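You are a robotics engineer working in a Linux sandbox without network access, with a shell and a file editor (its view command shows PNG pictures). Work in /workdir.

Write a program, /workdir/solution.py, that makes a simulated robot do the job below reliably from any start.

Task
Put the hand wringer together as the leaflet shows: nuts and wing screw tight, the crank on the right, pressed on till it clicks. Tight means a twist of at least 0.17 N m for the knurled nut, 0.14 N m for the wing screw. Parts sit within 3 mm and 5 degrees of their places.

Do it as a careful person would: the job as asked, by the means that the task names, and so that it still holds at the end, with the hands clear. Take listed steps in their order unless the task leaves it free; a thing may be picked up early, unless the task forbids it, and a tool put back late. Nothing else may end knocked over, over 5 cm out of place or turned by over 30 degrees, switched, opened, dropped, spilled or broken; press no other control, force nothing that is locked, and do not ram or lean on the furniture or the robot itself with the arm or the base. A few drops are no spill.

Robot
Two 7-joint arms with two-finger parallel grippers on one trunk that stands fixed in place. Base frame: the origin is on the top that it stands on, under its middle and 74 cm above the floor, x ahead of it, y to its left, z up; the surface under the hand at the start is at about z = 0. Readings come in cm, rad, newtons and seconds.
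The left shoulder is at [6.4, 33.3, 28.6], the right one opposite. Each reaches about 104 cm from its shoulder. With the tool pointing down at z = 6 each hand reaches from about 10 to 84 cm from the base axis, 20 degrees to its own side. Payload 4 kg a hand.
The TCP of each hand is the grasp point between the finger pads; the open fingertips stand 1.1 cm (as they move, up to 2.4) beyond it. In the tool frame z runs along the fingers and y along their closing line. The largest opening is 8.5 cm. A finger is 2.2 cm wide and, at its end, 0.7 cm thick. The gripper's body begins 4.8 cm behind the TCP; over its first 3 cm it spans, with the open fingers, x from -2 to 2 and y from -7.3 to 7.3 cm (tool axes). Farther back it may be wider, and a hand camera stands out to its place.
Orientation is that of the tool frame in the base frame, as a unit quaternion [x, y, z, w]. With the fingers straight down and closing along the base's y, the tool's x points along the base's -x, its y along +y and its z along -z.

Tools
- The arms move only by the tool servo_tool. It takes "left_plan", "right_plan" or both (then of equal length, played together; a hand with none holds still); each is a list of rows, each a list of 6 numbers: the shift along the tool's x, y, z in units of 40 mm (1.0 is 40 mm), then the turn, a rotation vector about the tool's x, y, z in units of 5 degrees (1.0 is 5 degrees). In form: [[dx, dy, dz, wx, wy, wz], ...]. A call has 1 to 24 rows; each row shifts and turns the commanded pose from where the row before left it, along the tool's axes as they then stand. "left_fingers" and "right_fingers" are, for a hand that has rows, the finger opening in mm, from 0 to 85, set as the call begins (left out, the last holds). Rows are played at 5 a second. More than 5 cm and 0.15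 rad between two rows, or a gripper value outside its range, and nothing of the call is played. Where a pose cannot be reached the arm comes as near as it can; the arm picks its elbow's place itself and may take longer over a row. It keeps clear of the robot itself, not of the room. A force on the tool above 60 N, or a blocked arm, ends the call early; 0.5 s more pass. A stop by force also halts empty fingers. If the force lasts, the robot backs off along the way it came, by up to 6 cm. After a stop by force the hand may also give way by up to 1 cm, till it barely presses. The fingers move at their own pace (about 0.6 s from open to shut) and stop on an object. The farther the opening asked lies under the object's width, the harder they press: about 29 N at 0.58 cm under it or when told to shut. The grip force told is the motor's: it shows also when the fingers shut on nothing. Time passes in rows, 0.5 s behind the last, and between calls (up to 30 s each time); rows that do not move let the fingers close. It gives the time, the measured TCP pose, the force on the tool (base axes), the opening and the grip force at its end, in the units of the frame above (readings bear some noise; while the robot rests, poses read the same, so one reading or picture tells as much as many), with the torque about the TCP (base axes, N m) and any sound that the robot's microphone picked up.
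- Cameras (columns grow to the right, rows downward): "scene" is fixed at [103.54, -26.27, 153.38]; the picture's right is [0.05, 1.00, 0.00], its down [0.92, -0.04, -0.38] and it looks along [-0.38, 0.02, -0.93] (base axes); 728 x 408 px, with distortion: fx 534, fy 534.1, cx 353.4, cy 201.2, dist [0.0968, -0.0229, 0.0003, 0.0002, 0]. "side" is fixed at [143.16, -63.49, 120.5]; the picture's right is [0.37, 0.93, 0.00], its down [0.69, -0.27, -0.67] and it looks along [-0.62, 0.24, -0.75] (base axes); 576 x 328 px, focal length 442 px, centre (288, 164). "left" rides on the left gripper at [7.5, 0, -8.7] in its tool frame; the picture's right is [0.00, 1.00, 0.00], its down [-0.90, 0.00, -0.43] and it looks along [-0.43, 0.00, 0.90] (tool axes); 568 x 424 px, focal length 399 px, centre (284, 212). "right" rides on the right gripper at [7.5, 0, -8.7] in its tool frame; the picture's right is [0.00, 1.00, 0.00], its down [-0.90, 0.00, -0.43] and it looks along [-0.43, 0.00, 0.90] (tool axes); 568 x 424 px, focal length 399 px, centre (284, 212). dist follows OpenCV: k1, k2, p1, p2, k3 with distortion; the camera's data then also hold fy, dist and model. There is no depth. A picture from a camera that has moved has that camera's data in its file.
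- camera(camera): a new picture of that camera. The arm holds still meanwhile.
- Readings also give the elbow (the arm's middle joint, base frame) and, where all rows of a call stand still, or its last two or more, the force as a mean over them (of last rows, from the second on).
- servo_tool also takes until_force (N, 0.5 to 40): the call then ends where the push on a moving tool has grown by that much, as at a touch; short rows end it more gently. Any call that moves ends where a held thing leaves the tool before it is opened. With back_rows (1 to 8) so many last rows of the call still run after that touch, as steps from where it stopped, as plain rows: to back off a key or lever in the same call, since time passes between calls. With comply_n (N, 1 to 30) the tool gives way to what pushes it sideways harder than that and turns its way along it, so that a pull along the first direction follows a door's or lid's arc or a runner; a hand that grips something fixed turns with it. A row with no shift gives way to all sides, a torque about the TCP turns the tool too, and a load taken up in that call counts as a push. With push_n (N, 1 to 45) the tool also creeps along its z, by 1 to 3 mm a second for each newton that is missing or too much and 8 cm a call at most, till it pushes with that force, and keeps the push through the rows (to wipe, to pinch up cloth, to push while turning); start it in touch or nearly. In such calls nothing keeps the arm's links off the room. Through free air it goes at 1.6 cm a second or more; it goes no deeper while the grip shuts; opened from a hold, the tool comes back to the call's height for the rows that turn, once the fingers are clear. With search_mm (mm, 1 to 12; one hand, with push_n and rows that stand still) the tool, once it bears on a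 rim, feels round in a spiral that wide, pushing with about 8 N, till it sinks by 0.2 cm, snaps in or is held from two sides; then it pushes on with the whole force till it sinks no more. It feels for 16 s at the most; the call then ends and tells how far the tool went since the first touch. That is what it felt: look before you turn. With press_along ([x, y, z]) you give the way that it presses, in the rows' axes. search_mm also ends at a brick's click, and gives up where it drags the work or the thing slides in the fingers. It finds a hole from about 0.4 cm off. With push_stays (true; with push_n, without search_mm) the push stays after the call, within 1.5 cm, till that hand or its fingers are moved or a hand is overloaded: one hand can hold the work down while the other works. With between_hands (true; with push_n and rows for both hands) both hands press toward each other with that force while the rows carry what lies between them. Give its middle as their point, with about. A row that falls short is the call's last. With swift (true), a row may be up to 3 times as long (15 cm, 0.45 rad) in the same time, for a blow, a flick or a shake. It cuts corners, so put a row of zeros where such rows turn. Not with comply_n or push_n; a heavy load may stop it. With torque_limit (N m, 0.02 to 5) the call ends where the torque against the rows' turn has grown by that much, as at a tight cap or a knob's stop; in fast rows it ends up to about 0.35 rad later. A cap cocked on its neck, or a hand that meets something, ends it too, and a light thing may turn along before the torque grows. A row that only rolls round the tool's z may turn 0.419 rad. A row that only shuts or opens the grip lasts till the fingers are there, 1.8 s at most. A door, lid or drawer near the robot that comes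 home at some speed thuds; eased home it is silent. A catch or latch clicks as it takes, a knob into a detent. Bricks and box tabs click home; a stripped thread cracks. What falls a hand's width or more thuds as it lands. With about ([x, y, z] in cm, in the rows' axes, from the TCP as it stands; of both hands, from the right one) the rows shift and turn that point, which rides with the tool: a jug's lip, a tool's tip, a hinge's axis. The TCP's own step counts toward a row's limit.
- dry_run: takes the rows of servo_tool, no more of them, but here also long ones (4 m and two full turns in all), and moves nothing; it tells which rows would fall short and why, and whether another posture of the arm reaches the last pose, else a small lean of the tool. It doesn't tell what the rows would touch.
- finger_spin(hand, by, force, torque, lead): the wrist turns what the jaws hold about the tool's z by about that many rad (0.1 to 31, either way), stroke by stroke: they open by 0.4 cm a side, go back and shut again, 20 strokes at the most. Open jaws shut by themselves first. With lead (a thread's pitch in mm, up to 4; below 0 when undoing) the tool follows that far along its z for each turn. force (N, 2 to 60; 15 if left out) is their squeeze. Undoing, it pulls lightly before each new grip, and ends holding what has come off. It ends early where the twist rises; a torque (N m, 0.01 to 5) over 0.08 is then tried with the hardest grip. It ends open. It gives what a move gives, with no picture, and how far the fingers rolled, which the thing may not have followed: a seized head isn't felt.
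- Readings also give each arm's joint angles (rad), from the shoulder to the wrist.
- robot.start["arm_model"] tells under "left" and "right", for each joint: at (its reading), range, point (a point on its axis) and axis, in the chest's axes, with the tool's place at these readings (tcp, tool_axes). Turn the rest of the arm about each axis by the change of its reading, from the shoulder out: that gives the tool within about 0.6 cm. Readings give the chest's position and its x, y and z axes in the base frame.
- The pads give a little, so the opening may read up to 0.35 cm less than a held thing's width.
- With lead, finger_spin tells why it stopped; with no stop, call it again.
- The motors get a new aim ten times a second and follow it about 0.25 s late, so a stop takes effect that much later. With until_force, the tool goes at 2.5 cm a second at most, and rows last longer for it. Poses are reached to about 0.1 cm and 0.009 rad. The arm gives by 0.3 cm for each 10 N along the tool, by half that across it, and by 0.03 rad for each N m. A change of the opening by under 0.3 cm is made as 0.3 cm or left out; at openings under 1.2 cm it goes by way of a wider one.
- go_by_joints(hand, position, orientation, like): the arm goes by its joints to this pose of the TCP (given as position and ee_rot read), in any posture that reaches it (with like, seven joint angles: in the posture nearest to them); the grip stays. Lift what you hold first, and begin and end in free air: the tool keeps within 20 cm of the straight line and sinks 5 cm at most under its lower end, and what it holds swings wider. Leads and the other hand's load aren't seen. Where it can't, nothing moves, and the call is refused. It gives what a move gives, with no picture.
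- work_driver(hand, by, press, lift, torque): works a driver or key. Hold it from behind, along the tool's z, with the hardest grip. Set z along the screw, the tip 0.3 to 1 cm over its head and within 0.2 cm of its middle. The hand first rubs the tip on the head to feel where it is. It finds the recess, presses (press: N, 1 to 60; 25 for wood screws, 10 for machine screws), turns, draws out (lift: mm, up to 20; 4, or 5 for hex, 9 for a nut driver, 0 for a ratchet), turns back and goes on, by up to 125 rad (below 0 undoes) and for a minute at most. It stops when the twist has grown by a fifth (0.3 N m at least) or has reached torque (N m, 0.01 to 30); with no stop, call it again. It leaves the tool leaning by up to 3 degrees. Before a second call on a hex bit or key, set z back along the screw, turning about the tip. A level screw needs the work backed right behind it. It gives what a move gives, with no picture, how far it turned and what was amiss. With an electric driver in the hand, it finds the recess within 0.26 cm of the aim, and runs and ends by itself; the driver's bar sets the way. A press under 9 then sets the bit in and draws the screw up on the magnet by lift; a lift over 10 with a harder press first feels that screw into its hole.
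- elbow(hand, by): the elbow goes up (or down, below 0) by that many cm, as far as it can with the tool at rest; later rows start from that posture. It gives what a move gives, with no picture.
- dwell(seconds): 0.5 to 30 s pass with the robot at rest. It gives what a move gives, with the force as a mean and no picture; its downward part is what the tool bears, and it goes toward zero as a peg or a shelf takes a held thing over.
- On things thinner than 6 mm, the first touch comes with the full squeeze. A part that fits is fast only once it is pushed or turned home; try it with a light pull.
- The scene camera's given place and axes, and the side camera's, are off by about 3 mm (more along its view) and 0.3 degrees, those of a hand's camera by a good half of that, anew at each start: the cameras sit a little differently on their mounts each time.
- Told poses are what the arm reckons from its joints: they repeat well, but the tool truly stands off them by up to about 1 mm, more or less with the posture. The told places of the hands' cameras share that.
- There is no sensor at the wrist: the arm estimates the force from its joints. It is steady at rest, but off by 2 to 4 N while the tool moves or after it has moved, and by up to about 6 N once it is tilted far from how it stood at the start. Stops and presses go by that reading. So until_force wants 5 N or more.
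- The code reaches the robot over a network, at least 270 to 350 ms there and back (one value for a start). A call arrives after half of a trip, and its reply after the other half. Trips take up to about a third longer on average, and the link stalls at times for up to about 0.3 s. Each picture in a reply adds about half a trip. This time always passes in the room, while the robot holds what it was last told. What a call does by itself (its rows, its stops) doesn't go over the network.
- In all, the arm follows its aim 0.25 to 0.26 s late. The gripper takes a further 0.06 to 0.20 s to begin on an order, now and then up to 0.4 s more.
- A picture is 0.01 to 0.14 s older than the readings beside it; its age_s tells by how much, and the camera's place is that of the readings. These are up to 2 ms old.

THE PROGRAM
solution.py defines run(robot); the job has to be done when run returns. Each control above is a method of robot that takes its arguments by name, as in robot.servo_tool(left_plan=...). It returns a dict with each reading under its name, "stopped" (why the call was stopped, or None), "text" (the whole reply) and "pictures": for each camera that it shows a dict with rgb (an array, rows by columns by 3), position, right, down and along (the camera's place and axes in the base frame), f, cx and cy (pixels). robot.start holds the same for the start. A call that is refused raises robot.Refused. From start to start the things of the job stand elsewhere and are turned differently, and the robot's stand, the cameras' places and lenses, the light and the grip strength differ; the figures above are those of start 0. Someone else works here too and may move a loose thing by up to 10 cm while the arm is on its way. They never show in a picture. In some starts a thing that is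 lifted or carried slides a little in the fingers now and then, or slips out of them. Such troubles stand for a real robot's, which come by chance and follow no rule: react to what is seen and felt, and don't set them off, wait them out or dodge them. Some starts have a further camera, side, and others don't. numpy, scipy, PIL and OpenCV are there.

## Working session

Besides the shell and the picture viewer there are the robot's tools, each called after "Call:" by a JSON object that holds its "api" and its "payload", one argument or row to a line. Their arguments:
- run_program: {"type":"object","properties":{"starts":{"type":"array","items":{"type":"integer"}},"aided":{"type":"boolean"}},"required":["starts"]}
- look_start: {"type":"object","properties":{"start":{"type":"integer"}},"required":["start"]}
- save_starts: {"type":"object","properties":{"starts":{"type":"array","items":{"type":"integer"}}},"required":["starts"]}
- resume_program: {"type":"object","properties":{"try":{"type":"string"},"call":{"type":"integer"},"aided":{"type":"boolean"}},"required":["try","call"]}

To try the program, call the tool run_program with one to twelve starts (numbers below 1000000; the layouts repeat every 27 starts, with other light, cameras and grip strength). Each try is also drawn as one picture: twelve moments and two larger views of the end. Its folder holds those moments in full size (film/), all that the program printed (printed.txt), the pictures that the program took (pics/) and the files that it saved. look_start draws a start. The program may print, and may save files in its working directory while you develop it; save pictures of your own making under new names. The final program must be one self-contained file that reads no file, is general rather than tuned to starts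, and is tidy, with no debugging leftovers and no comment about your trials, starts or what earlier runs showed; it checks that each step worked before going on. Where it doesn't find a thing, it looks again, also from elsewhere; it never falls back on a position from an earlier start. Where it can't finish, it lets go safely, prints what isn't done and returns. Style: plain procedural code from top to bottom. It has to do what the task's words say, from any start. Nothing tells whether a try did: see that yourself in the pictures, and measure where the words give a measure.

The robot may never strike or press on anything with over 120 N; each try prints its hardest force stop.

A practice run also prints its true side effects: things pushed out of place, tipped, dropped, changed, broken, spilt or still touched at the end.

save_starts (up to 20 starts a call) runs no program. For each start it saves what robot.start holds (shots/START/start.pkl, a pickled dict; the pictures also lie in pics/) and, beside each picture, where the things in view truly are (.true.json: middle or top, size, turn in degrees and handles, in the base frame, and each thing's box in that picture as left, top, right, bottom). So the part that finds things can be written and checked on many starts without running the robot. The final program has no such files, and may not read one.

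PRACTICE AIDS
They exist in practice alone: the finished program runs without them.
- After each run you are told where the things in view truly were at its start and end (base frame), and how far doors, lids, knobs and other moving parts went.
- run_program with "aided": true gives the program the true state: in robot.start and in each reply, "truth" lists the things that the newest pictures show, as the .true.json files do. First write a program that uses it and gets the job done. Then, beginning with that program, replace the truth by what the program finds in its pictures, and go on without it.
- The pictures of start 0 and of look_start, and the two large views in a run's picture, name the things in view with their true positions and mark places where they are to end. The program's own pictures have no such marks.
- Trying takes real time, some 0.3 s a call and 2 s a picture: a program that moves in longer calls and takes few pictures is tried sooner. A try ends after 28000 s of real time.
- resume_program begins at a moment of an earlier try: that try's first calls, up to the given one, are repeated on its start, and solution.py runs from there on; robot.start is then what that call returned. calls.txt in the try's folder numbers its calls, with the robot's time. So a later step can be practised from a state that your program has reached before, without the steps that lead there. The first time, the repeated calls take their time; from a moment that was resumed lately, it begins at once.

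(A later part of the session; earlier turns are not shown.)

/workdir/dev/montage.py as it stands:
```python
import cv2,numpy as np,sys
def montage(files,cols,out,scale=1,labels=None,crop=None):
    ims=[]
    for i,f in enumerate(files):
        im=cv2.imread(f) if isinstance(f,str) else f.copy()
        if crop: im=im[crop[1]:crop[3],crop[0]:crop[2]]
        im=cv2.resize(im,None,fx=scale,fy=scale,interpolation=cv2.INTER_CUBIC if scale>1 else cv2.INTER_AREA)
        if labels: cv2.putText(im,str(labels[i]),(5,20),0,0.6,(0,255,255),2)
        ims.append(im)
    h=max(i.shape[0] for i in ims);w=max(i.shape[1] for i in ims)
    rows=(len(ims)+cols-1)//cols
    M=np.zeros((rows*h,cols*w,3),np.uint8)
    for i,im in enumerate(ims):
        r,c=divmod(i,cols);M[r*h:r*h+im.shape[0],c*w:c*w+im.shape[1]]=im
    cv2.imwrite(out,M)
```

```bash
cd /workdir; cat src/h_fitting.py src/z_run.py; cat dev/x_a.py dev/hook.py
```

```text
# ---------------------------------------------------------------- putting parts in

def on_frame(camera):
    """A picture whose camera's place is corrected by how it shows the frame."""
    view = picture(camera)
    seen = W.frame.T
    for reach in (.5, .2):
        seen = fit(FRAME, seen, [view], (.12, .12, .12, .15, .15, .15), bodies(W.frame), reach, view.T)
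    view.offset = W.frame.T @ inv(seen)
    log('  on frame', camera, np.round(support(FRAME, seen, [view], bodies(W.frame)), 2), steps_of(inv(W.frame.T @ shift(z=15)) @ seen @ shift(z=15)).round(2))
    view.T = view.offset @ view.T
    view.bodies = [(form, view.offset @ T) for form, T in view.bodies]
    return view


def backing(sort, T, way, others, room, most=16):
    """How far back along the way a part has to go from this pose before it has that much room for good."""
    return next((back for back in np.arange(most, 0, -.2) if gap((sort.form, pose(way * back) @ T), others, room) < room), 0)


def carry(hand, goal, end):
    """Brings the held part to the goal: low over the table to the frame's side, up, and slowly across."""
    thing, others = W.held[hand], obstacles(hand)
    load, start = (thing.sort.form, thing.grip), tool(hand)[:3, 3] - goal[:3, 3]
    sink = max(0, apply(goal @ thing.grip, thing.sort.form.corners)[:, 2].min() - 5.5)
    room = clearance(goal, width(hand), others, load) - .1
    sides = [(W.frame.T @ turn(z=angle))[:3, 0] * distance for angle in range(0, 360, 45) for distance in range(7, 26, 3)]
    for side in sorted(sides, key=lambda side: np.linalg.norm(side) + .3 * np.linalg.norm((start - side)[:2])):
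        high, low = pose(side) @ goal, pose(side - sink * UP) @ goal
        if (reaches(hand, low) and reaches(hand, high)
                and all(clearance(T, width(hand), others, load, 1.5) >= 1.5 for T in straight(high, low)[::-1])
                and all(clearance(T, width(hand), others, load) >= min(.8, room + .15 * apart(T, goal)[0])
                        for T in straight(high, goal, 1))
                and travel(hand, low, beyond=[high, goal, end])):
            move(hand, high, 2.8)
            if thing.sort.long:
                target = goal @ thing.grip
                in_hand(hand, [picture(hand)], tool(hand))
                goal = target @ inv(thing.grip)
            if feel(hand, goal, 9) < .5:
                return True
            move(hand, high, 1.5)
            return False
    return travel(hand, goal, beyond=[end])


def watch(hand, seat, back):
    """Brings the other hand's camera to where it sees the held part and its seat. Returns the cameras that do."""
    thing, form = W.held[hand], W.held[hand].sort.form
    points = form.inner[np.abs(form.inner[:, 0]) >= .6 * form.high[0]] if thing.sort.long else form.inner[:24]
    points = np.r_[apply(seat, points), apply(pose(back) @ seat, points)]
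    swept = [hand_at(thing.width + 1, pose(by) @ seat @ inv(thing.grip)) for by in (0 * UP, 6 * UP)]
    if look(other_hand(hand), points, 26 + 1.1 * form.radius, [thing], (45, 58), [apply(tool(hand), CAMERA[:3, 3])], swept):
        return [hand, other_hand(hand)]
    return [hand]


def take_aim(hand, seat, cameras, trust):
    """Looks at the held part and the frame together. Returns the tool's pose that brings the part to its seat."""
    thing, views = W.held[hand], [on_frame(camera) for camera in cameras]
    if in_hand(hand, views, views[0].offset @ tool(hand), trust) < .35:
        raise Mishap(f'the {thing.name} lies askew in the fingers')
    return inv(views[0].offset) @ seat @ inv(thing.grip)


def guide_in(name, seat, drop=0., axis=2, turns=None):
    """Fetches a part, brings it into its seat along that axis of its own, and lets go of it at most drop cm short.

    Returns the part and the cameras that have it in view."""
    sort, way = KINDS[name], seat[:3, axis]
    built = [body_of(thing) for thing in W.things if thing.fixed]
    entry = backing(sort, seat, way, built, .3) + .6
    hover = max(entry, backing(sort, seat, way, built, .9) + .3, (PIN_TOP + 1 - seat[2, 3]) * way[2])
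    plan = fetch(name, Record(poses=alike(sort, seat, turns), way=way, hover=hover, drop=drop, seat=True))
    thing, hand, seat = plan.thing, plan.hand, plan.target
    goal, others = seat @ inv(thing.grip), bodies(thing)
    if not carry(hand, pose(hover * way) @ goal, pose(drop * way) @ goal):
        W.missed.append((hand, pose(hover * way) @ goal))
        raise Mishap(f'there is no way to carry the {name} in this hold')
    cameras = watch(hand, seat, entry * way)
    log('  entry', entry, 'hover', hover, cameras)
    for trust in (.16, .1, .05):
        for back in (hover, entry, entry, entry):
            goal = take_aim(hand, seat, cameras, trust)
            error = steps_of(inv(tool(hand) @ thing.grip) @ pose(back * way) @ goal @ thing.grip)
            off = np.linalg.norm(np.delete(error[:3], axis)) + np.radians(np.linalg.norm(error[3:])) * min(sort.form.radius, 6)
            log('  error', error.round(2), off)
            if off > .12:
                ease(hand, pose(back * way) @ goal, way)
            elif back == entry:
                break
            if back > entry and feel(hand, pose(entry * way) @ goal) > .3:
                break
        stop = next((back for back in np.arange(0, drop + .5, .15)
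                     if passes(seat @ inv(thing.grip), way, [back], (thing.width + .8, thing.width), others, .1)), drop)
        goal = pose(stop * way) @ goal
        if feel(hand, pose(-.15 * way) @ goal, 7, .3) > .38:
            push(hand, way, 8, 3, search_mm=4)
        short = (tool(hand) - goal)[:3, 3] @ way
        log('  stop', stop, 'short', short, (tool(hand) - goal)[:3, 3] @ W.frame.T[:3, :3])
        if short < .25:
            if stop and short < -.25:
                move(hand, pose(-short * way) @ tool(hand))
            let_go(hand)
            thing.T = seat
            withdraw(hand)
            return thing, cameras
        move(hand, pose((hover - stop - short) * way) @ tool(hand), 1)
    raise Mishap(f'the {name} does not go in')


def sits(thing, seat, cameras, way=UP):
    """Whether a part shows in its seat, to these cameras as they stand or from better places."""
    form, others, eyes = thing.sort.form, bodies(thing), []
    seat = min(alike(thing.sort, seat), key=lambda T: apart(T, thing.T)[1])
    views = [on_frame(camera) for camera in cameras]
    for _ in range(3):
        T = fit(form, seat, views, (.08, .08, .06, .5, .5, .7), others, .25)
        score, in_view = support(form, T, views, others, across=way)
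        short = max(support(form, pose(back * way) @ T, views, others, across=way)[0] for back in (.5, .8, 1.2))
        log('  sits', thing.name, score, in_view, 'short', short, _loc(T))
        _truth([thing.name])
        if in_view > .4 and score > max(.42, short + .1 * (score < .7)):
            thing.T = T
            return True
        if not look('right', apply(seat, form.inner), 17 + 1.5 * form.radius, [thing], (0, 20, 40, 55), eyes):
            break
        views.append(on_frame('right'))
        eyes.append(views[-1].T[:3, 3])
    return False


def lying_at(name, seat, depth=.25):
    """The loose part of that name that is in the seat already, or up to depth short of it; if there is one."""
    for thing in loose():
        steps = [steps_of(inv(T) @ thing.T) for T in alike(thing.sort, seat, 24 if depth > .25 else None)]
        if thing.name == name and any(np.hypot(*step[:2]) < .35 and -.25 < step[2] < depth and np.linalg.norm(step[3:]) < 9
                                      for step in steps):
            return thing
    return None


def confirm(thing, seat, cameras=(), way=UP):
    if not sits(thing, seat, cameras, way):
        thing.astray = True
        raise Mishap(f'the {thing.name} does not sit in its place')


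def put_in(name, seat, drop=0., on='frame'):
    """Lowers a part into its seat, which is given in the axes of the part that it goes on."""
    seat = named(on).T @ seat
    thing = lying_at(name, seat)
    if not thing:
        thing, cameras = guide_in(name, seat, drop)
        confirm(thing, seat, cameras)
    thing.fixed = True


# ---------------------------------------------------------------- threads

def come_over(thing, T, wide, opening, rolls):
    """Lowers an open hand round a part that is in its place, fingertips to the origin of T. Returns the hand."""
    goals = [T @ turn(z=roll) @ DOWN @ shift(z=-tips_of(wide)) for roll in rolls]
    for cost, hand, k in sorted((effort(hand, goal, 6 * UP), hand, k) for hand in HANDS for k, goal in enumerate(goals)):
        goal = goals[k]
        if cost < np.inf and passes(goal, UP, (0, 3, 6), (opening, wide), standing_obstacles(thing), .1):
            park(other_hand(hand))
            if travel(hand, shift(z=6) @ goal, opening, [goal]):
                goal = inv(on_frame(hand).offset) @ goal
                ease(hand, shift(z=4.5) @ goal)
                if feel(hand, goal) < .3:
                    return hand
                thing.astray = True
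                raise Mishap(f'the fingers met something over the {thing.name}')
    raise Stuck(f'the {thing.name} cannot be reached from above')


def spin(hand, angle, torque):
    """Turns what is between the fingers clockwise. True if the twist rose to the torque."""
    reply = call('finger_spin', hand=hand, by=float(np.radians(angle)), torque=torque, lead=1.2)
    if 'on nothing' in reply['text']:
        rest(hand, opening=6)
        raise Mishap('the fingers have lost what they were turning')
    return 'rose to the torque' in reply['text']


def screw_nut(end):
    seat = W.frame.T @ shift(end * POST_X, end * STUD_Y, POST_TOP + 1.18)
    thing = lying_at('knurled nut', seat, 1.)
    if not thing:
        thing, cameras = guide_in('knurled nut', shift(z=.67) @ seat)
        confirm(thing, shift(z=.67) @ seat, cameras)
    hand = come_over(thing, shift(z=.5) @ seat, 2.46, 3.7, range(0, 360, 30))
    tight = any(spin(hand, 1700, .26) for _ in range(5))
    withdraw(hand)
    confirm(thing, seat, [hand])
    if not tight:
        raise Mishap('a nut does not get tight')
    thing.fixed = True


def screw_wings():
    """The last turn comes in short strokes, so that the jaws stay square to the wings."""
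    seat = W.frame.T @ shift(z=POST_TOP + 2.03)
    thing = lying_at('wing screw', seat, 1.2)
    if not thing:
        thing, cameras = guide_in('wing screw', shift(z=.7) @ seat, 1.5, turns=24)
        confirm(thing, thing.T, cameras)
    hand = come_over(thing, thing.T @ shift(z=.4), 4.4, 5.6, ACROSS)
    thing.astray = True
    tight = any(spin(hand, 1700, .08) and any(spin(hand, 25, .22) for _ in range(4)) for _ in range(8))
    thing.T, thing.astray = seat @ turn(z=bearing_of((inv(seat) @ tool(hand))[:3, 1])), False
    withdraw(hand)
    confirm(thing, thing.T, [hand])
    if not tight:
        raise Mishap('the wing screw does not get tight')
    thing.fixed = True


# ---------------------------------------------------------------- the boards and the crank

def press(thing, point, way, forces):
    """Presses on a point of a thing against the way, harder and harder, till it clicks."""
    touch = point_at(thing, point, way, -way)
    if not touch:
        raise Stuck(f'the {thing.name} cannot be reached for pressing')
    hand, T = touch
    feel(hand, pose(-1.5 * way) @ T, 5, .3)
    for force in forces:
        push(hand, way, force)
        if W.clicked:
            break
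    move(hand, pose(2 * way) @ T, 1)


def lay_board(side):
    """The hand would meet the bars, so the board comes leaning outward, and levels as it slides down its pins."""
    seat = W.frame.T @ shift(0, side * PIN_Y, 10.14)
    thing = lying_at('feed board', seat)
    if not thing:
        thing, cameras = guide_in('feed board', shift(z=PIN_TOP - 10.14) @ seat @ turn(x=-side * 21) @ shift(z=-.4))
        if not sits(thing, seat, cameras):
            press(thing, apply(thing.T, (0, 0, 1.1)), UP, [8])
            confirm(thing, seat)
    thing.fixed = True


def hang_crank(crank, pulls=()):
    """Takes the crank by its handle, which brings it plumb; the pulls draw back the rollers that pressing shoves aside."""
    hand = come_over(crank, W.frame.T @ shift(20.7, 0, ROLLER_Z - 7.4) @ turn(y=12), 1.9, 7., (0, 180))
    rest(hand, 6, opening=1.9)
    rest(hand, opening=1.3)
    start, way, crank.astray = tool(hand), W.frame.T[:3, 0], width(hand) < 1.7
    for by in pulls:
        if (tool(hand) - start)[:3, 3] @ way < .16:
            move(hand, pose(by * way) @ start)
    rest(hand, opening=4)
    withdraw(hand)
    if crank.astray:
        raise Mishap('the crank does not hang on its shaft')


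def press_crank():
    """The crank comes swung a little to the front, where the hand has room for it."""
    seat, crank = W.frame.T @ shift(15., 0, ROLLER_Z) @ turn(x=-90), named('crank')
    way, step = seat[:3, 0], steps_of(inv(seat) @ crank.T)
    if np.hypot(*step[1:3]) > .35 or not -.6 < step[0] < 1.5:
        W.clicked = False
        guide_in('crank', pose(.4 * way) @ seat @ turn(x=-16), axis=0)
    crank.T = pose(.3 * way) @ seat
    if not W.clicked:
        hang_crank(crank)
        press(crank, apply(crank.T, (2.61, 0, 0)), way, (15, 25, 35, 45))
    if not W.clicked:
        crank.astray = True
        raise Mishap('the crank does not click')
    crank.T = seat
    hang_crank(crank, (.2, .24, .28, .32))
    _truth(['long roller', 'short roller'])
    crank.fixed = True


# ---------------------------------------------------------------- the job

def regroup():
    """After a mishap: sets down what the hands still hold, draws them clear and finds what has gone astray."""
    for hand in HANDS:
        thing = W.held[hand]
        if thing:
            put_down(hand)
            thing.astray = True
        elif clearance(tool(hand), width(hand), bodies(), enough=2.5) < 2.5:
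            withdraw(hand)
    for thing in W.things:
        if thing.astray:
            find_again(thing, [])


def attempt(step, *arguments):
    W.missed, trouble = [], None
    for _ in range(12):
        try:
            if trouble:
                regroup()
            return step(*arguments)
        except (Mishap, W.robot.Refused) as mishap:
            log('MISHAP', mishap)
            trouble = mishap
    raise Stuck(trouble)


ENDS = (-1, 1)
STEPS = ([(put_in, 'drip pan', shift(z=5.48))]
         + [(put_in, 'bearing block', shift(end * POST_X, 0, 7.86), 4) for end in ENDS]
         + [(put_in, 'long roller', shift(z=ROLLER_Z)), (put_in, 'short roller', shift(z=13.35))]
         + [(put_in, 'pressure block', shift(end * POST_X, 0, 13.78), 2.5) for end in ENDS]
         + [(put_in, 'spring', shift(end * POST_X, 0, 15.56), .6) for end in ENDS]
         + [(put_in, 'pressure bar', shift(z=17.76)), (put_in, 'thrust pad', shift(z=.9), 0., 'pressure bar'),
            (put_in, 'top bar', shift(z=POST_TOP))]
         + [(screw_nut, end) for end in ENDS] + [(screw_wings,)] + [(lay_board, side) for side in ENDS] + [(press_crank,)])


def clear_away(hand):
    """Leaves the hand empty and away from the work."""
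    if W.held[hand]:
        with suppress(Mishap):
            put_down(hand)
    if clearance(tool(hand), width(hand), bodies(), enough=2.5) < 2.5:
        withdraw(hand)
    park(hand)


def run(robot):
    begin(robot)
    try:
        survey()
        for step in STEPS:
            attempt(*step)
        print('The wringer is put together.')
    except (Stuck, robot.Refused) as trouble:
        print(f'Stopped: {trouble}. Not in place:', ', '.join(thing.name for thing in W.things if not thing.fixed) or 'all parts')
    for hand in sorted(HANDS, key=lambda hand: not W.held[hand]) if W.frame else ():
        try:
            clear_away(hand)
        except (Stuck, Mishap, robot.Refused) as trouble:
            print(f'The {hand} hand stays where it is: {trouble}.')
def _main(robot):
    import json
    cfg = json.load(open('/workdir/dev/cfg.json'))
    if robot.start['clock'] > 0:
        _restore(robot, f"/workdir/runs/{cfg['resume']}")
    else:
        begin(robot)
        survey()
        W.step = 0
    while W.step < min(len(STEPS), cfg.get('until', 99)):
        pickle.dump(_state(), open(f's{W.step}.pkl', 'wb'))
        log('=====', W.step, *STEPS[W.step][1:2], 'call', _n[0], 'clock', W.reply['clock'], f'cpu {time.process_time():.0f} wall {time.time() - _t0:.0f}')
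        attempt(*STEPS[W.step])
        W.step += 1
    pickle.dump(_state(), open(f's{W.step}.pkl', 'wb'))
    log('===== end', W.step, 'call', _n[0])
    for hand in HANDS: clear_away(hand)
    picture('scene'); _final()
def run(robot):
    import traceback
    try: _main(robot)
    except Exception as e:
        log('CRASH', ''.join(traceback.format_exc().splitlines(True)[-9:])); print(getattr(W, 'step', None), repr(e)[:100])

def _final():
    for t in W.reply.get('truth', []):
        log('END', t['name'], apply(inv(W.frame.T), t['centre']).round(2), t['tilt'], t['yaw'])
import json as _json
_cfg = _json.load(open('/workdir/dev/cfg.json'))
if _cfg.get('drop'):
    _rng = np.random.default_rng(int(time.time() * 1000) % 10**9)
    _drop = dict(rows=None, done=set())
    _pick, _play = pick, play
    def pick(plan):
        key = id(plan.thing)
        first = key not in _drop['done'] and plan.thing.name not in _cfg.get('spare', [])
        _drop['rows'] = _rng.integers(3, _cfg.get('rows', 45)) if first and _rng.uniform() < _cfg['drop'] else None
        _drop['across'] = _rng.uniform() < (.6 if plan.thing.sort.long else .3)
        _drop['done'].add(key)
        return _pick(plan)
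    def play(hand, path, opening=None, **options):
        thing = W.held[hand]
        if thing and _drop['rows'] is not None and _drop['across'] and options.get('until_force') == 9:
            _drop['rows'], _drop['across'] = _rng.integers(1, len(path) + 1), False
        if thing and _drop['rows'] is not None and not _drop['across']:
            if len(path) >= _drop['rows']:
                _play(hand, path[:_drop['rows']], opening, **options)
                _drop['rows'] = None
                log('INJECT', thing.name, apply(inv(W.frame.T), middle_of(thing)).round(1))
                call('servo_tool', **{hand + '_plan': [[0] * 6] * 3, hand + '_fingers': min(85, thing.width * 10 + 4)})
                thing.grip, thing.astray, W.held[hand] = None, True, None
                raise Mishap(f'the {thing.name} has slipped out of the fingers')
            _drop['rows'] -= len(path)
        return _play(hand, path, opening, **options)


# ======== dev hook
import sys, os, time, pickle
sys.path.insert(0, '/workdir/dev')
import dv as _dv
_me = sys.modules.get(__name__) or Record(**globals())
_log = open('log.txt', 'w', buffering=1)
_n = [0]
_t0 = time.time()
def log(*a):
    print(*[round(float(x), 2) if isinstance(x, (float, np.floating)) else x for x in a], file=_log)
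def _loc(T):
    return _dv.fmt(inv(W.frame.T) @ T) if W.frame is not None and W.frame.T is not None else _dv.fmt(T)
class _Spy:
    def __init__(s, robot): s._r = robot
    def __getattr__(s, k):
        f = getattr(s._r, k)
        if k in ('start', 'Refused'): return f
        def g(**a):
            _n[0] += 1
            short = {x: (len(y) if x.endswith('_plan') else y) for x, y in a.items() if x not in ('position', 'orientation', 'like')}
            try: r = f(**a)
            except s._r.Refused as e:
                log(f'#{_n[0]} {k} {short} REFUSED {e}'); raise
            extra = ' | '.join(l for l in r['text'].split('\n') if not l.startswith(('clock', 'left_', 'right_', 'chest')) and 'joints allow' not in l)
            h = a.get('hand') or ('left' if 'left_plan' in a else 'right' if 'right_plan' in a else None)
            if k == "camera": pass
            elif k == "dry_run":
                if 'fall short' in r['text']: log(f'#{_n[0]} dry {extra[:330]}')
            elif h:
                T = pose(r[h + '_position'], Rotation.from_quat(r[h + '_ee_rot']).as_matrix())
                log(f"#{_n[0]} {r['clock']} {k} {short} {_loc(T)} F{r[h + '_ft_force']} w{r[h + '_width']} g{r[h + '_finger_force']} {extra}")
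            else: log(f'#{_n[0]} {k} {short} [{time.time() - _t0:.0f}s] {extra if k != "camera" else ""}')
            return r
        return g
_begin = begin
def begin(robot):
    _begin(_Spy(robot))
_picture = picture
def picture(camera):
    v = _picture(camera); v.n = _n[0]; print(f'p{v.n}', end='', file=_log)
    shot = W.reply['pictures'][camera]
    _truth()
    pickle.dump(dict(reply={k: x for k, x in W.reply.items() if k != 'pictures'}, shot={k: x for k, x in shot.items() if k != 'rgb'}, state=_state(), camera=camera), open(f'v{v.n:03d}.pkl', 'wb'))
    return v
def _state():
    return dict(n=_n[0], shoulder=W.shoulder, mount=W.mount, model=W.model, lens=W.lens,
                extra={k: x for k, x in vars(W).items() if k not in ('robot', 'reply', 'shoulder', 'mount', 'model', 'lens', 'things', 'held', 'frame')},
                things=[{k: x for k, x in vars(t).items() if k != 'sort'} for t in W.things],
                held={h: next((i for i, t in enumerate(W.things) if t is W.held[h]), None) for h in HANDS})
def _restore(robot, path):
    s = pickle.load(open(path, 'rb')); s = s.get('state', s)
    W.robot, W.reply = _Spy(robot), robot.start; _n[0] = s['n']
    for k in ('shoulder', 'mount', 'model', 'lens'): setattr(W, k, s[k])
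    for k, x in s['extra'].items(): setattr(W, k, x)
    W.things = [Record(sort=KINDS[t['name']], **{'askew': False, 'origins': [], **t}) for t in s['things']]
    W.held = {h: None if i is None else W.things[i] for h, i in s['held'].items()}
    W.frame = next(t for t in W.things if t.name == 'frame')

_NAMES = {'coil spring': 'spring', 'hand crank': 'crank'}
def _truth(names=None):
    """logs truth minus belief for held things (frame axes)"""
    if not W.reply.get('truth') or W.frame is None or W.frame.T is None: return
    for thing in W.things:
        if thing.T is not None and (thing.grip is not None or names and thing.name in names):
            same = [t for t in W.reply['truth'] if _NAMES.get(t['name'], t['name']) == thing.name]
            if same:
                t = min(same, key=lambda t: np.linalg.norm(np.array(t['centre']) - middle_of(thing)))
                d = W.frame.T[:3, :3].T @ (np.array(t['centre']) - middle_of(thing))
                log(' TRUE', thing.name, apply(inv(W.frame.T), t['centre']).round(2), 'off', d.round(2), 'tilt', t['tilt'], 'yaw', t['yaw'])
```

```bash
cd /workdir; grep -v '^#' runs/030_start38/log.txt | sed 's/p[0-9]\+//g' | cut -c1-260 | grep -v '^#' | head -70; ls runs/030_start38/pics | head -60; cat dev/show.py
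```

```text
leaflet (np.float64(0.8455743879472694), 1.0) [-36.97  18.87   0.59] [0.06 0.02 6.01]
frame [ 39.7  -31.04   0.01] [ -0.01   0.03 135.  ]
leaflet (np.float64(0.431146904522513), 1.0) [-37.47  18.77   0.57] [0.02 0.06 7.  ]
found top bar 0.53 [-31.66 -22.9   -0.03] [ 0.02 -0.04 -4.36]
found feed board 0.06 [-27.15   6.35  -0.01] [ 0.01 -0.05 21.41]
found feed board 0.06 [-27.15   6.35  -0.01] [ 0.01 -0.05 21.41]
found long roller 0.81 [-26.97 -13.18   2.18] [ 0.01 -0.02 -0.08]
found short roller 0.5 [  8.96 -13.12   2.17] [0.01 0.03 0.07]
found drip pan 0.64 [ 35.76 -22.62   0.  ] [ 0.01 -0.03 -0.16]
found pressure bar 0.36 [-22.81   7.13  -0.02] [ 0.01 -0.03 10.88]
found crank 0.82 [27.09 -5.16  0.97] [-179.98   -0.03   -5.23]
found pressure block 0.67 [24.79 10.49  0.  ] [ 0.   -0.04 18.9 ]
found pressure block 0.64 [22.01  2.87  0.  ] [ 0.   -0.03 17.65]
found spring 0.8 [34.34  3.24  0.  ] [   0.01    0.02 -136.81]
found spring 0.73 [33.94  9.1   0.  ] [   0.01    0.03 -133.89]
found thrust pad 0.56 [21.31 -7.51 -0.01] [   0.01    0.04 -133.53]
found knurled nut 0.78 [31.4  16.79 -0.  ] [   0.01    0.03 -139.36]
found knurled nut 0.6 [39.59 -9.63 -0.  ] [   0.01    0.03 -135.03]
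found bearing block 0.53 [16.98 14.01  0.01] [  0.03  -0.03 -14.94]
found bearing block 0.53 [16.98 14.01  0.01] [  0.03  -0.03 -14.94]
found wing screw 0.62 [40.98  7.12  3.15] [ 0.01 -0.03  0.32]
  guesses top bar 58 [(0.53, [-31.7, -22.9, 1.0])]
  inspect top bar 3 askew 0.41 1.0 [-31.64 -22.95  -0.06] [ 0.38 -0.07 -4.4 ] level 0.41 [-31.64 -22.96  -0.04] [ 0.02 -0.04 -4.42]
  guesses feed board 58 [(0.06, [-27.2, 6.4, 0.5])]
  guesses feed board 58 [(0.06, [-27.2, 6.4, 0.5])]
  guesses short roller 58 [(0.5, [9.0, -13.1, 2.2])]
  inspect short roller 3 askew 0.55 0.97 [  8.99 -13.19   2.12] [ 3.46  0.04 -0.05] level 0.53 [  8.99 -13.18   2.19] [ 0.01 -0.02 -0.05]
 TRUE short roller [  9.   -13.11   2.19] off [0.01 0.07 0.01] tilt 90 yaw -135.0
  guesses pressure bar 58 [(0.36, [-22.8, 7.1, 0.7])]
  inspect pressure bar 3 askew 0.27 0.86 [-22.9    8.01  -0.5 ] [-4.09  2.14 15.15] level 0.24 [-25.08   8.18  -0.02] [ 0.   -0.03 19.65]
  guesses bearing block 58 [(0.53, [17.0, 14.0, 2.8]), (0.02, [14.5, 0.5, 10.4]), (0.54, [17.0, 14.0, 2.9]), (0.03, [12.2, 2.7, 20.2]), (0.58, [17.0, 14.0, 2.9]), (0.02, [19.7, -14.6, 4.2]), (0.59, [21.9, 16.7, 2.9]), (0.59, [21.9, 16.7, 2.8]), (0.53, [22.0, 1
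  inspect bearing block 3 askew 0.86 0.99 [21.93 16.79  0.03] [  -0.51   -0.02 -177.89] level 0.85 [21.93 16.76  0.01] [ 0.03 -0.03  2.03]
 TRUE bearing block [22.01 16.73  2.81] off [ 0.08 -0.03 -0.03] tilt 0 yaw 137.0
  guesses bearing block 58 [(0.53, [17.0, 14.0, 2.8]), (0.02, [14.5, 0.5, 10.4]), (0.53, [17.0, 14.0, 2.9]), (0.03, [12.2, 2.7, 20.2]), (0.59, [17.0, 14.0, 2.8]), (0.02, [19.7, -14.6, 4.2]), (0.02, [31.2, -10.4, 1.9]), (0.05, [38.5, 9.2, 5.5]), (0.04, [35.9, -
  inspect bearing block 3 askew 0.86 0.93 [16.95 14.06  0.03] [ -0.18  -0.14 164.61] level 0.86 [16.95 14.05  0.01] [  0.03  -0.01 -15.37]
 TRUE bearing block [22.01 16.73  2.81] off [ 0.08 -0.03 -0.03] tilt 0 yaw 137.0
 TRUE bearing block [16.99 13.97  2.8 ] off [ 0.04 -0.07 -0.03] tilt 0 yaw 120.0
found top bar 0.78 [-31.68 -22.9   -0.03] [ 0.02 -0.07 -4.41]
found feed board 0.07 [-27.16   6.35  -0.01] [ 0.   -0.03 21.31]
found feed board 0.07 [-27.16   6.35  -0.01] [ 0.   -0.03 21.31]
found pressure bar 0.44 [-33.6  -30.4   -0.03] [ 0.01 -0.03 -0.04]
  guesses feed board 58 [(0.07, [-27.2, 6.4, 0.5])]
  guesses feed board 58 [(0.07, [-27.2, 6.4, 0.5])]
  guesses pressure bar 58 [(0.44, [-33.6, -30.4, 0.7])]
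  inspect pressure bar 3 askew 0.4 0.86 [-33.53 -31.13   2.25] [53.3   0.01 -0.09] level 0.26 [-35.8  -30.59  -0.04] [ 0.01 -0.03 -0.07]
CRASH   File "solution.py", line 2058, in run
    try: _main(robot)
         ~~~~~^^^^^^^
  File "solution.py", line 2045, in _main
    survey()
    ~~~~~~^^
  File "solution.py", line 1268, in survey
    raise Stuck('not found: ' + ', '.join(missing))
<run_path>.Stuck: not found: feed board, feed board, pressure bar

000_left.json
000_left.png
000_right.json
000_right.png
000_scene.json
000_scene.png
000_side.json
000_side.png
005_scene.json
005_scene.png
010_right.json
010_right.png
014_right.json
014_right.png
017_right.json
017_right.png
021_right.json
021_right.png
024_right.json
024_right.png
028_right.json
028_right.png
038_left.json
038_left.png
044_left.json
044_left.png
053_left.json
053_left.png
061_right.json
061_right.png
065_right.json
065_right.png
070_right.json
070_right.png
074_right.json
074_right.png
078_right.json
078_right.png
081_right.json
081_right.png
085_right.json
085_right.png
091_right.json
091_right.png
099_right.json
099_right.png
111_left.json
111_left.png
115_left.json
115_left.png
130_left.json
130_left.png
134_left.json
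134_left.png
138_left.json
138_left.png
145_left.json
145_left.png
155_right.json
155_right.png
from dv import *
import w
from w import *
# show.py RUN scale n n n : views with the state's bodies
run=[r for r in glob.glob('/workdir/runs/*') if os.path.basename(r).startswith(sys.argv[1])][0];sc=float(sys.argv[2]);out=[]
raw='raw' in sys.argv
for n in [int(a) for a in sys.argv[3:] if a.isdigit()]:
    v=loadview(w,run,n)
    im=overlay(w,v,[] if raw else bodies(),sc);cv2.putText(im,str(n),(5,20),0,.7,(0,255,255),2);out.append(im)
montage(out,min(len(out),3 if sc<1.3 else 2),'/workdir/v/a.png')
```

```bash
cd /workdir; tail -45 runs/030_start45/log.txt | cut -c1-260
```

```text
#826 2158.0 servo_tool {'right_plan': 5, 'right_fingers': 85.0} [28.06  8.53 24.19] [152.63  31.27 -10.8 ] F[-2.6, -0.4, 0.2] w8.52 g0.1 
#827 2159.5 elbow {'hand': 'right', 'by': 30} [28.04  8.53 24.2 ] [152.58  31.08 -10.88] F[-2.2, 0.9, -1.7] w8.52 g0.1 right hand out of reach, approached as far as the arm can: row 1
#828 2161.3 servo_tool {'right_plan': 5, 'right_fingers': 85.0} [30.39 10.98 22.4 ] [153.45  38.07   5.74] F[-1.6, -0.5, -0.1] w8.52 g0.0 
#829 2163.3 elbow {'hand': 'right', 'by': 30} [30.44 11.02 22.41] [153.45  38.07   5.74] F[-1.3, 0.2, -0.8] w8.52 g0.0 right hand out of reach, approached as far as the arm can: row 1
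  entry 2.2 hover 2.5 ['left', 'right']
p830  on frame left [0.86 0.11] [-0.28 -0.05  0.11 -0.06  0.03  0.13]
p831  on frame right [0.6  0.43] [-0.23  0.16  0.15 -0.03  0.13 -0.1 ]
  in hand 2 0.76 0.76 [0. 0. 0.]
  error [-0.34 -0.05 -0.07 -0.12 -0.   -0.11] 0.1
#832 2166.0 servo_tool {'left_plan': 2, 'until_force': 7} [19.57 -2.64  8.1 ] [-179.76   59.8   -89.7 ] F[1.7, 1.4, -3.3] w0.64 g39.0 
p833  on frame left [0.84 0.12] [-0.28 -0.05  0.09  0.09  0.04  0.08]
p834  on frame right [0.6  0.43] [-0.23  0.16  0.16 -0.02  0.13 -0.1 ]
  in hand 2 0.64 0.64 [ 0.03  0.01 -0.  ]
  error [ 0.05  0.07 -0.06  0.48 -0.04  0.16] 0.14
#835 2169.8 servo_tool {'left_plan': 3} [19.7  -2.7   8.04] [-179.68   60.4   -89.5 ] F[1.5, 0.1, -1.2] w0.64 g38.7 
p836  on frame left [0.81 0.12] [-0.29 -0.06  0.14 -0.03  0.03  0.14]
p837  on frame right [0.6  0.43] [-0.23  0.16  0.16 -0.03  0.13 -0.1 ]
  in hand 2 0.76 0.76 [-0.01 -0.01  0.  ]
  error [-0.08 -0.02 -0.   -0.24  0.03  0.2 ] 0.06
#838 2174.0 servo_tool {'left_plan': 9, 'until_force': 7} [17.26 -2.73  7.98] [179.42  60.14 -90.37] F[0.5, -0.2, -2.3] w0.64 g38.9 
  stop 0.0 short -0.15 [-0.15 -0.02 -0.09]
#839 2175.6 servo_tool {'left_plan': 3, 'left_fingers': 13.799999999999999} [17.26 -2.74  7.98] [179.42  60.14 -90.37] F[0.5, -0.2, -1.9] w1.4 g0.1 
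#840 2177.7 servo_tool {'left_plan': 6} [17.25 -7.11 10.51] [179.42  60.14 -90.37] F[1.5, -0.7, -1.9] w1.4 g0.1 
#842 2183.9 servo_tool {'left_plan': 24} [ 41.39 -44.62  37.98] [ 179.74   -0.02 -139.79] F[-0.4, -2.7, 1.3] w1.4 g0.1 
#843 2185.5 servo_tool {'right_plan': 2, 'right_fingers': 70.0} [30.44 11.02 22.41] [153.45  38.07   5.74] F[-1.4, 0.1, -0.7] w7.0 g0.1 
#844 2186.7 elbow {'hand': 'right', 'by': 30} [30.44 11.02 22.41] [153.45  38.07   5.74] F[-1.4, 0.0, -0.7] w7.0 g0.0 right hand out of reach, approached as far as the arm can: row 1
#846 2188.9 servo_tool {'right_plan': 5, 'right_fingers': 70.0} [28.39  6.61 18.11] [166.44  30.49   6.23] F[-5.0, -1.0, -1.1] w7.0 g0.0 
#847 2191.3 servo_tool {'right_plan': 8, 'right_fingers': 70.0} [21.19 -0.03 10.65] [179.99  11.97  -0.52] F[-4.1, 2.0, 0.5] w7.0 g0.1 
p848  on frame right [0.8  0.13] [-0.33  0.1  -0.06  0.05  0.09 -0.05]
#849 2193.4 servo_tool {'right_plan': 3} [20.92  0.14  9.12] [-179.99   12.07    0.1 ] F[-0.6, 0.8, 1.2] w7.0 g0.1 
#850 2196.4 servo_tool {'right_plan': 11, 'until_force': 7} [20.81  0.15  4.62] [-179.96   11.96   -0.  ] F[-2.9, 1.4, 0.4] w7.0 g0.1 
#851 2199.1 servo_tool {'right_plan': 6, 'right_fingers': 19.0} [20.82  0.14  4.63] [179.9   12.03   0.09] F[-2.8, 1.5, 0.3] w2.0 g2.6 
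#852 2200.7 servo_tool {'right_plan': 3, 'right_fingers': 13.0} [20.82  0.14  4.63] [179.9   12.03   0.09] F[-3.0, 1.3, 0.5] w2.0 g23.7 
#853 2202.8 servo_tool {'right_plan': 3, 'right_fingers': 40.0} [20.82  0.14  4.63] [179.9   12.03   0.09] F[-2.9, 1.5, 0.6] w4.0 g0.1 
#854 2204.9 servo_tool {'right_plan': 6} [20.88  0.09  9.73] [179.9   12.03   0.09] F[-2.4, -0.2, -2.0] w4.0 g0.1 
CRASH     ~~~~~~~^^^^^^^^^^^^^^^^
  File "solution.py", line 1925, in attempt
    return step(*arguments)
  File "solution.py", line 1893, in press_crank
    press(crank, apply(crank.T, (2.61, 0, 0)), way, (15, 25, 35, 45))
    ~~~~~^^^^^^^^^^^^^^^^^^^^^^^^^^^^^^^^^^^^^^^^^^^^^^^^^^^^^^^^^^^^
  File "solution.py", line 1846, in press
    raise Stuck(f'the {thing.name} cannot be reached for pressing')
<run_path>.Stuck: the crank cannot be reached for pressing
```

```bash
cd /workdir; python3 dev/show.py 030_start38 1.0 raw 10 14 17 21 24 28 38 44 53
```

```text
Traceback (most recent call last):
  File "/workdir/dev/show.py", line 8, in <module>
    v=loadview(w,run,n)
  File "/workdir/dev/dv.py", line 26, in loadview
    p=pickle.load(open(f'{run}/v{n:03d}.pkl','rb'));s=p['state'];W=w.W
                  ~~~~^^^^^^^^^^^^^^^^^^^^^^^^^^^^
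FileNotFoundError: [Errno 2] No such file or directory: '/workdir/runs/030_start38/v014.pkl'
```

View /workdir/v/a.png

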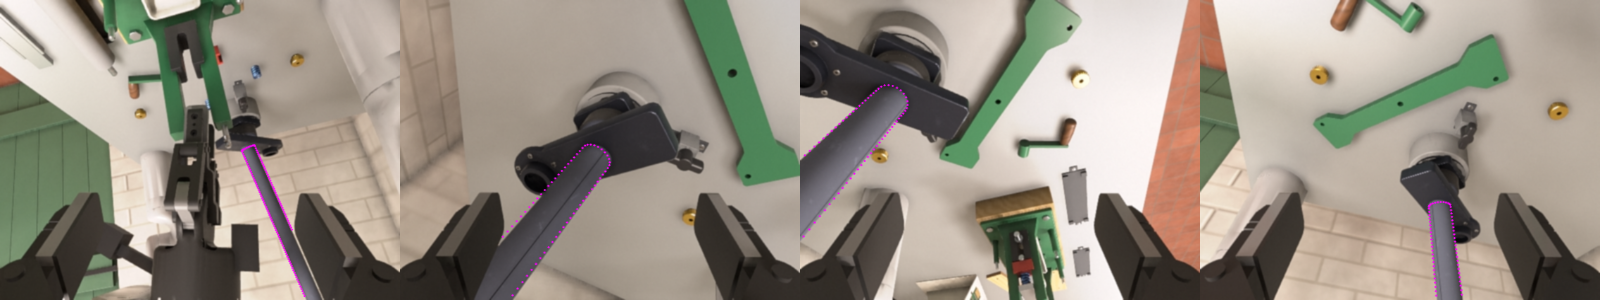

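```bash
cd /workdir; ls runs/030_start38/v*.pkl | head -12 | xargs -n1 basename | tr '\n' ' '; cat > dev/t_tmp.py <<'E'
from dv import *
out=[]
for n in ['005_scene','010_right','014_right','017_right','021_right','024_right','028_right','038_left','044_left']:
    im=cv2.imread(f'/workdir/runs/030_start38/pics/{n}.png');out.append(cv2.resize(im,(568,424)))
cv2.imwrite('/workdir/v/a.png',np.vstack([np.hstack(out[i:i+3]) for i in (0,3,6)]))
E
cd dev; python3 t_tmp.py; cat dv.py
```

```text
v003.pkl v007.pkl v010.pkl v013.pkl v016.pkl v019.pkl v022.pkl v030.pkl v035.pkl v042.pkl v048.pkl v051.pkl import sys; sys.path.insert(0,'/workdir/dev')
import numpy as np, cv2, pickle, glob, time, os
from montage import montage
np.set_printoptions(precision=2,suppress=True,linewidth=190)
def overlay(w,view,items,scale=2,others=(),labels=None):
    im=cv2.resize(np.clip(view.image[:,:,::-1],0,255).astype(np.uint8),None,fx=scale,fy=scale,interpolation=cv2.INTER_CUBIC)
    for k,(sh,T) in enumerate(items):
        idx=w.outline(view,sh,T,[o for o in list(items)+list(others) if o[1] is not T])
        uv=w.project(view,w.apply(T,sh.points[idx]))
        for u in uv:
            cv2.circle(im,tuple(((u+.5)*scale*8-4).astype(int)),7,(255,0,255),-1,cv2.LINE_AA,3)
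        if labels and len(uv): cv2.putText(im,labels[k],tuple((uv.mean(0)*scale).astype(int)),0,.45,(255,0,0),1)
    return im
def fmt(T):
    from scipy.spatial.transform import Rotation as R
    return f"{T[:3,3]} {R.from_matrix(T[:3,:3]).as_euler('xyz',degrees=True)}"
import json
def loadshot(path):
    d=json.load(open(path.replace('.png','.json')))
    d={k:(np.array(v,float) if isinstance(v,list) else v) for k,v in d.items()}
    d['rgb']=cv2.imread(path)[:,:,::-1].copy()
    return d
def loadview(w,run,n):
    """view n of a run; sets the program's state to that moment"""
    run=glob.glob(f'/workdir/runs/{run:03d}_*')[0] if isinstance(run,int) else run
    p=pickle.load(open(f'{run}/v{n:03d}.pkl','rb'));s=p['state'];W=w.W
    for k in ('shoulder','mount','model','lens'): setattr(W,k,s[k])
    for k,x in s['extra'].items(): setattr(W,k,x)
    W.things=[w.Record(sort=w.KINDS[t['name']],**{'askew':False,'origins':[],'astray':False,**t}) for t in s['things']]
    W.held={h:None if i is None else W.things[i] for h,i in s['held'].items()}
    W.frame=next((t for t in W.things if t.name=='frame'),None)
    W.reply=p['reply'];shot=dict(p['shot'])
    cands=[f for f in sorted(glob.glob(f"{run}/pics/*_{p['camera']}.json")) if np.allclose(json.load(open(f))['position'],shot['position'],atol=1e-6)]
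    order=[m for m in views_of(run) if m<=n and (lambda q:q['camera']==p['camera'] and np.allclose(q['shot']['position'],shot['position'],atol=1e-6))(pickle.load(open(f'{run}/v{m:03d}.pkl','rb')))] if len(cands)>1 else [n]
    cands=[c for c in cands if '/000_' not in c] or cands
    shot['rgb']=cv2.imread(cands[min(len(order),len(cands))-1].replace('.json','.png'))[:,:,::-1].copy()
    old=W.robot;W.robot=w.Record(camera=lambda camera:dict(pictures={camera:shot}))
    v=w.picture(p['camera']);W.robot=old;v.n=n
    return v
def views_of(run):
    run=glob.glob(f'/workdir/runs/{run:03d}_*')[0] if isinstance(run,int) else run
    return sorted(int(os.path.basename(f)[1:-4]) for f in glob.glob(f'{run}/v[0-9]*.pkl'))
def loadstate(w,path):
    """state from an s- or v- pickle (reply from the latest view before it)"""
    p=pickle.load(open(path,'rb'));s=p.get('state',p);W=w.W;run=os.path.dirname(path)
    for k in ('shoulder','mount','model','lens'): setattr(W,k,s[k])
    for k,x in s['extra'].items(): setattr(W,k,x)
    W.things=[w.Record(sort=w.KINDS[t['name']],**{'askew':False,'origins':[],'astray':False,**t}) for t in s['things']]
    W.held={h:None if i is None else W.things[i] for h,i in s['held'].items()}
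    W.frame=next((t for t in W.things if t.name=='frame'),None)
    W.reply=p['reply'] if 'reply' in p else pickle.load(open(f"{run}/v{max(m for m in views_of(run) if m<=s['n']):03d}.pkl",'rb'))['reply']
    w.log=print; w._loc=lambda T:fmt(w.inv(W.frame.T)@T); w._truth=lambda *a:None
```

View /workdir/v/a.png

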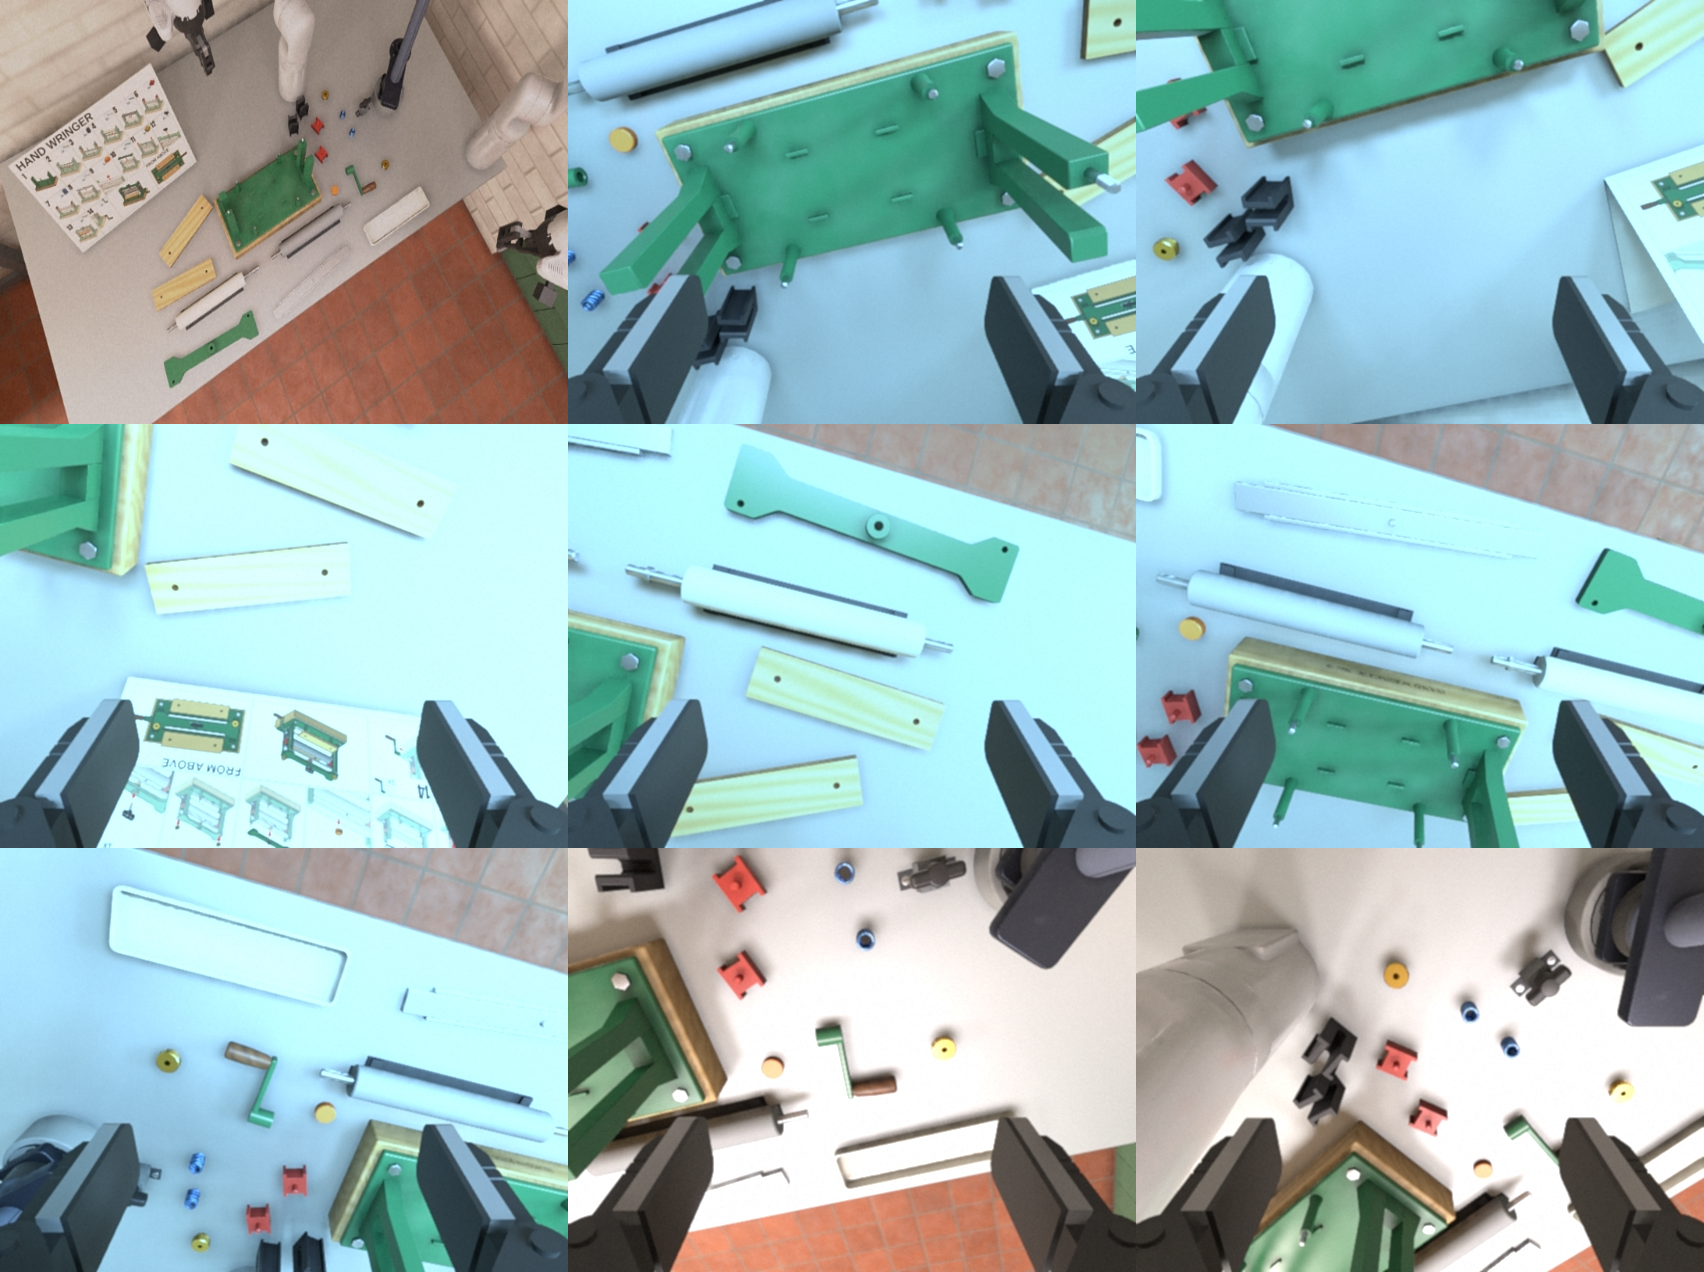

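Call:
{"api": "save_starts", "payload": {
  "starts": [1000,1001,1002,1003,1004,1005,1006,1007,1008,1009,1010,1011,1012,1013,1014,1015,1016,1017,1018,1019]
}}

```text
shots/1000: start.pkl, pics/000_scene.true.json, pics/000_right.true.json, pics/000_left.true.json, pics/000_side.true.json
shots/1001: start.pkl, pics/000_scene.true.json, pics/000_right.true.json, pics/000_left.true.json, pics/000_side.true.json
shots/1002: start.pkl, pics/000_scene.true.json, pics/000_right.true.json, pics/000_left.true.json, pics/000_side.true.json
shots/1003: start.pkl, pics/000_scene.true.json, pics/000_right.true.json, pics/000_left.true.json, pics/000_side.true.json
shots/1004: start.pkl, pics/000_scene.true.json, pics/000_right.true.json, pics/000_left.true.json, pics/000_side.true.json
shots/1005: start.pkl, pics/000_scene.true.json, pics/000_right.true.json, pics/000_left.true.json, pics/000_side.true.json
shots/1006: start.pkl, pics/000_scene.true.json, pics/000_right.true.json, pics/000_left.true.json, pics/000_side.true.json
shots/1007: start.pkl, pics/000_scene.true.json, pics/000_right.true.json, pics/000_left.true.json, pics/000_side.true.json
shots/1008: start.pkl, pics/000_scene.true.json, pics/000_right.true.json, pics/000_left.true.json, pics/000_side.true.json
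shots/1009: start.pkl, pics/000_scene.true.json, pics/000_right.true.json, pics/000_left.true.json, pics/000_side.true.json
shots/1010: start.pkl, pics/000_scene.true.json, pics/000_right.true.json, pics/000_left.true.json, pics/000_side.true.json
shots/1011: start.pkl, pics/000_scene.true.json, pics/000_right.true.json, pics/000_left.true.json, pics/000_side.true.json
shots/1012: start.pkl, pics/000_scene.true.json, pics/000_right.true.json, pics/000_left.true.json, pics/000_side.true.json
shots/1013: start.pkl, pics/000_scene.true.json, pics/000_right.true.json, pics/000_left.true.json, pics/000_side.true.json
shots/1014: start.pkl, pics/000_scene.true.json, pics/000_right.true.json, pics/000_left.true.json, pics/000_side.true.json
shots/1015: start.pkl, pics/000_scene.true.json, pics/000_right.true.json, pics/000_left.true.json, pics/000_side.true.json
shots/1016: start.pkl, pics/000_scene.true.json, pics/000_right.true.json, pics/000_left.true.json, pics/000_side.true.json
shots/1017: start.pkl, pics/000_scene.true.json, pics/000_right.true.json, pics/000_left.true.json, pics/000_side.true.json
shots/1018: start.pkl, pics/000_scene.true.json, pics/000_right.true.json, pics/000_left.true.json, pics/000_side.true.json
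shots/1019: start.pkl, pics/000_scene.true.json, pics/000_right.true.json, pics/000_left.true.json, pics/000_side.true.json
```

```bash
cd /workdir; ls shots | tr '\n' ' '; ls shots/1000 shots/1000/pics; grep -h "===== 0 " runs/030_start*/log.txt
```

```text
0 1 10 1000 1001 1002 1003 1004 1005 1006 1007 1008 1009 1010 1011 1012 1013 1014 1015 1016 1017 1018 1019 11 12 13 14 15 16 17 18 19 2 20 21 22 23 24 25 26 3 4 5 6 7 8 9 shots/1000:
pics
start.pkl

shots/1000/pics:
000_left.json
000_left.png
000_left.true.json
000_right.json
000_right.png
000_right.true.json
000_scene.json
000_scene.png
000_scene.true.json
000_side.json
000_side.png
000_side.true.json
===== 0 drip pan call 37 clock 64.7 cpu 38 wall 215
===== 0 drip pan call 71 clock 158.5 cpu 79 wall 402
===== 0 drip pan call 38 clock 70.7 cpu 38 wall 230
===== 0 drip pan call 57 clock 125.8 cpu 58 wall 316
===== 0 drip pan call 39 clock 71.2 cpu 39 wall 254
===== 0 drip pan call 42 clock 78.4 cpu 41 wall 256
===== 0 drip pan call 35 clock 64.9 cpu 39 wall 253
===== 0 drip pan call 39 clock 73.7 cpu 40 wall 264
===== 0 drip pan call 37 clock 63.6 cpu 40 wall 256
===== 0 drip pan call 36 clock 63.2 cpu 40 wall 251
===== 0 drip pan call 39 clock 68.1 cpu 40 wall 257
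```

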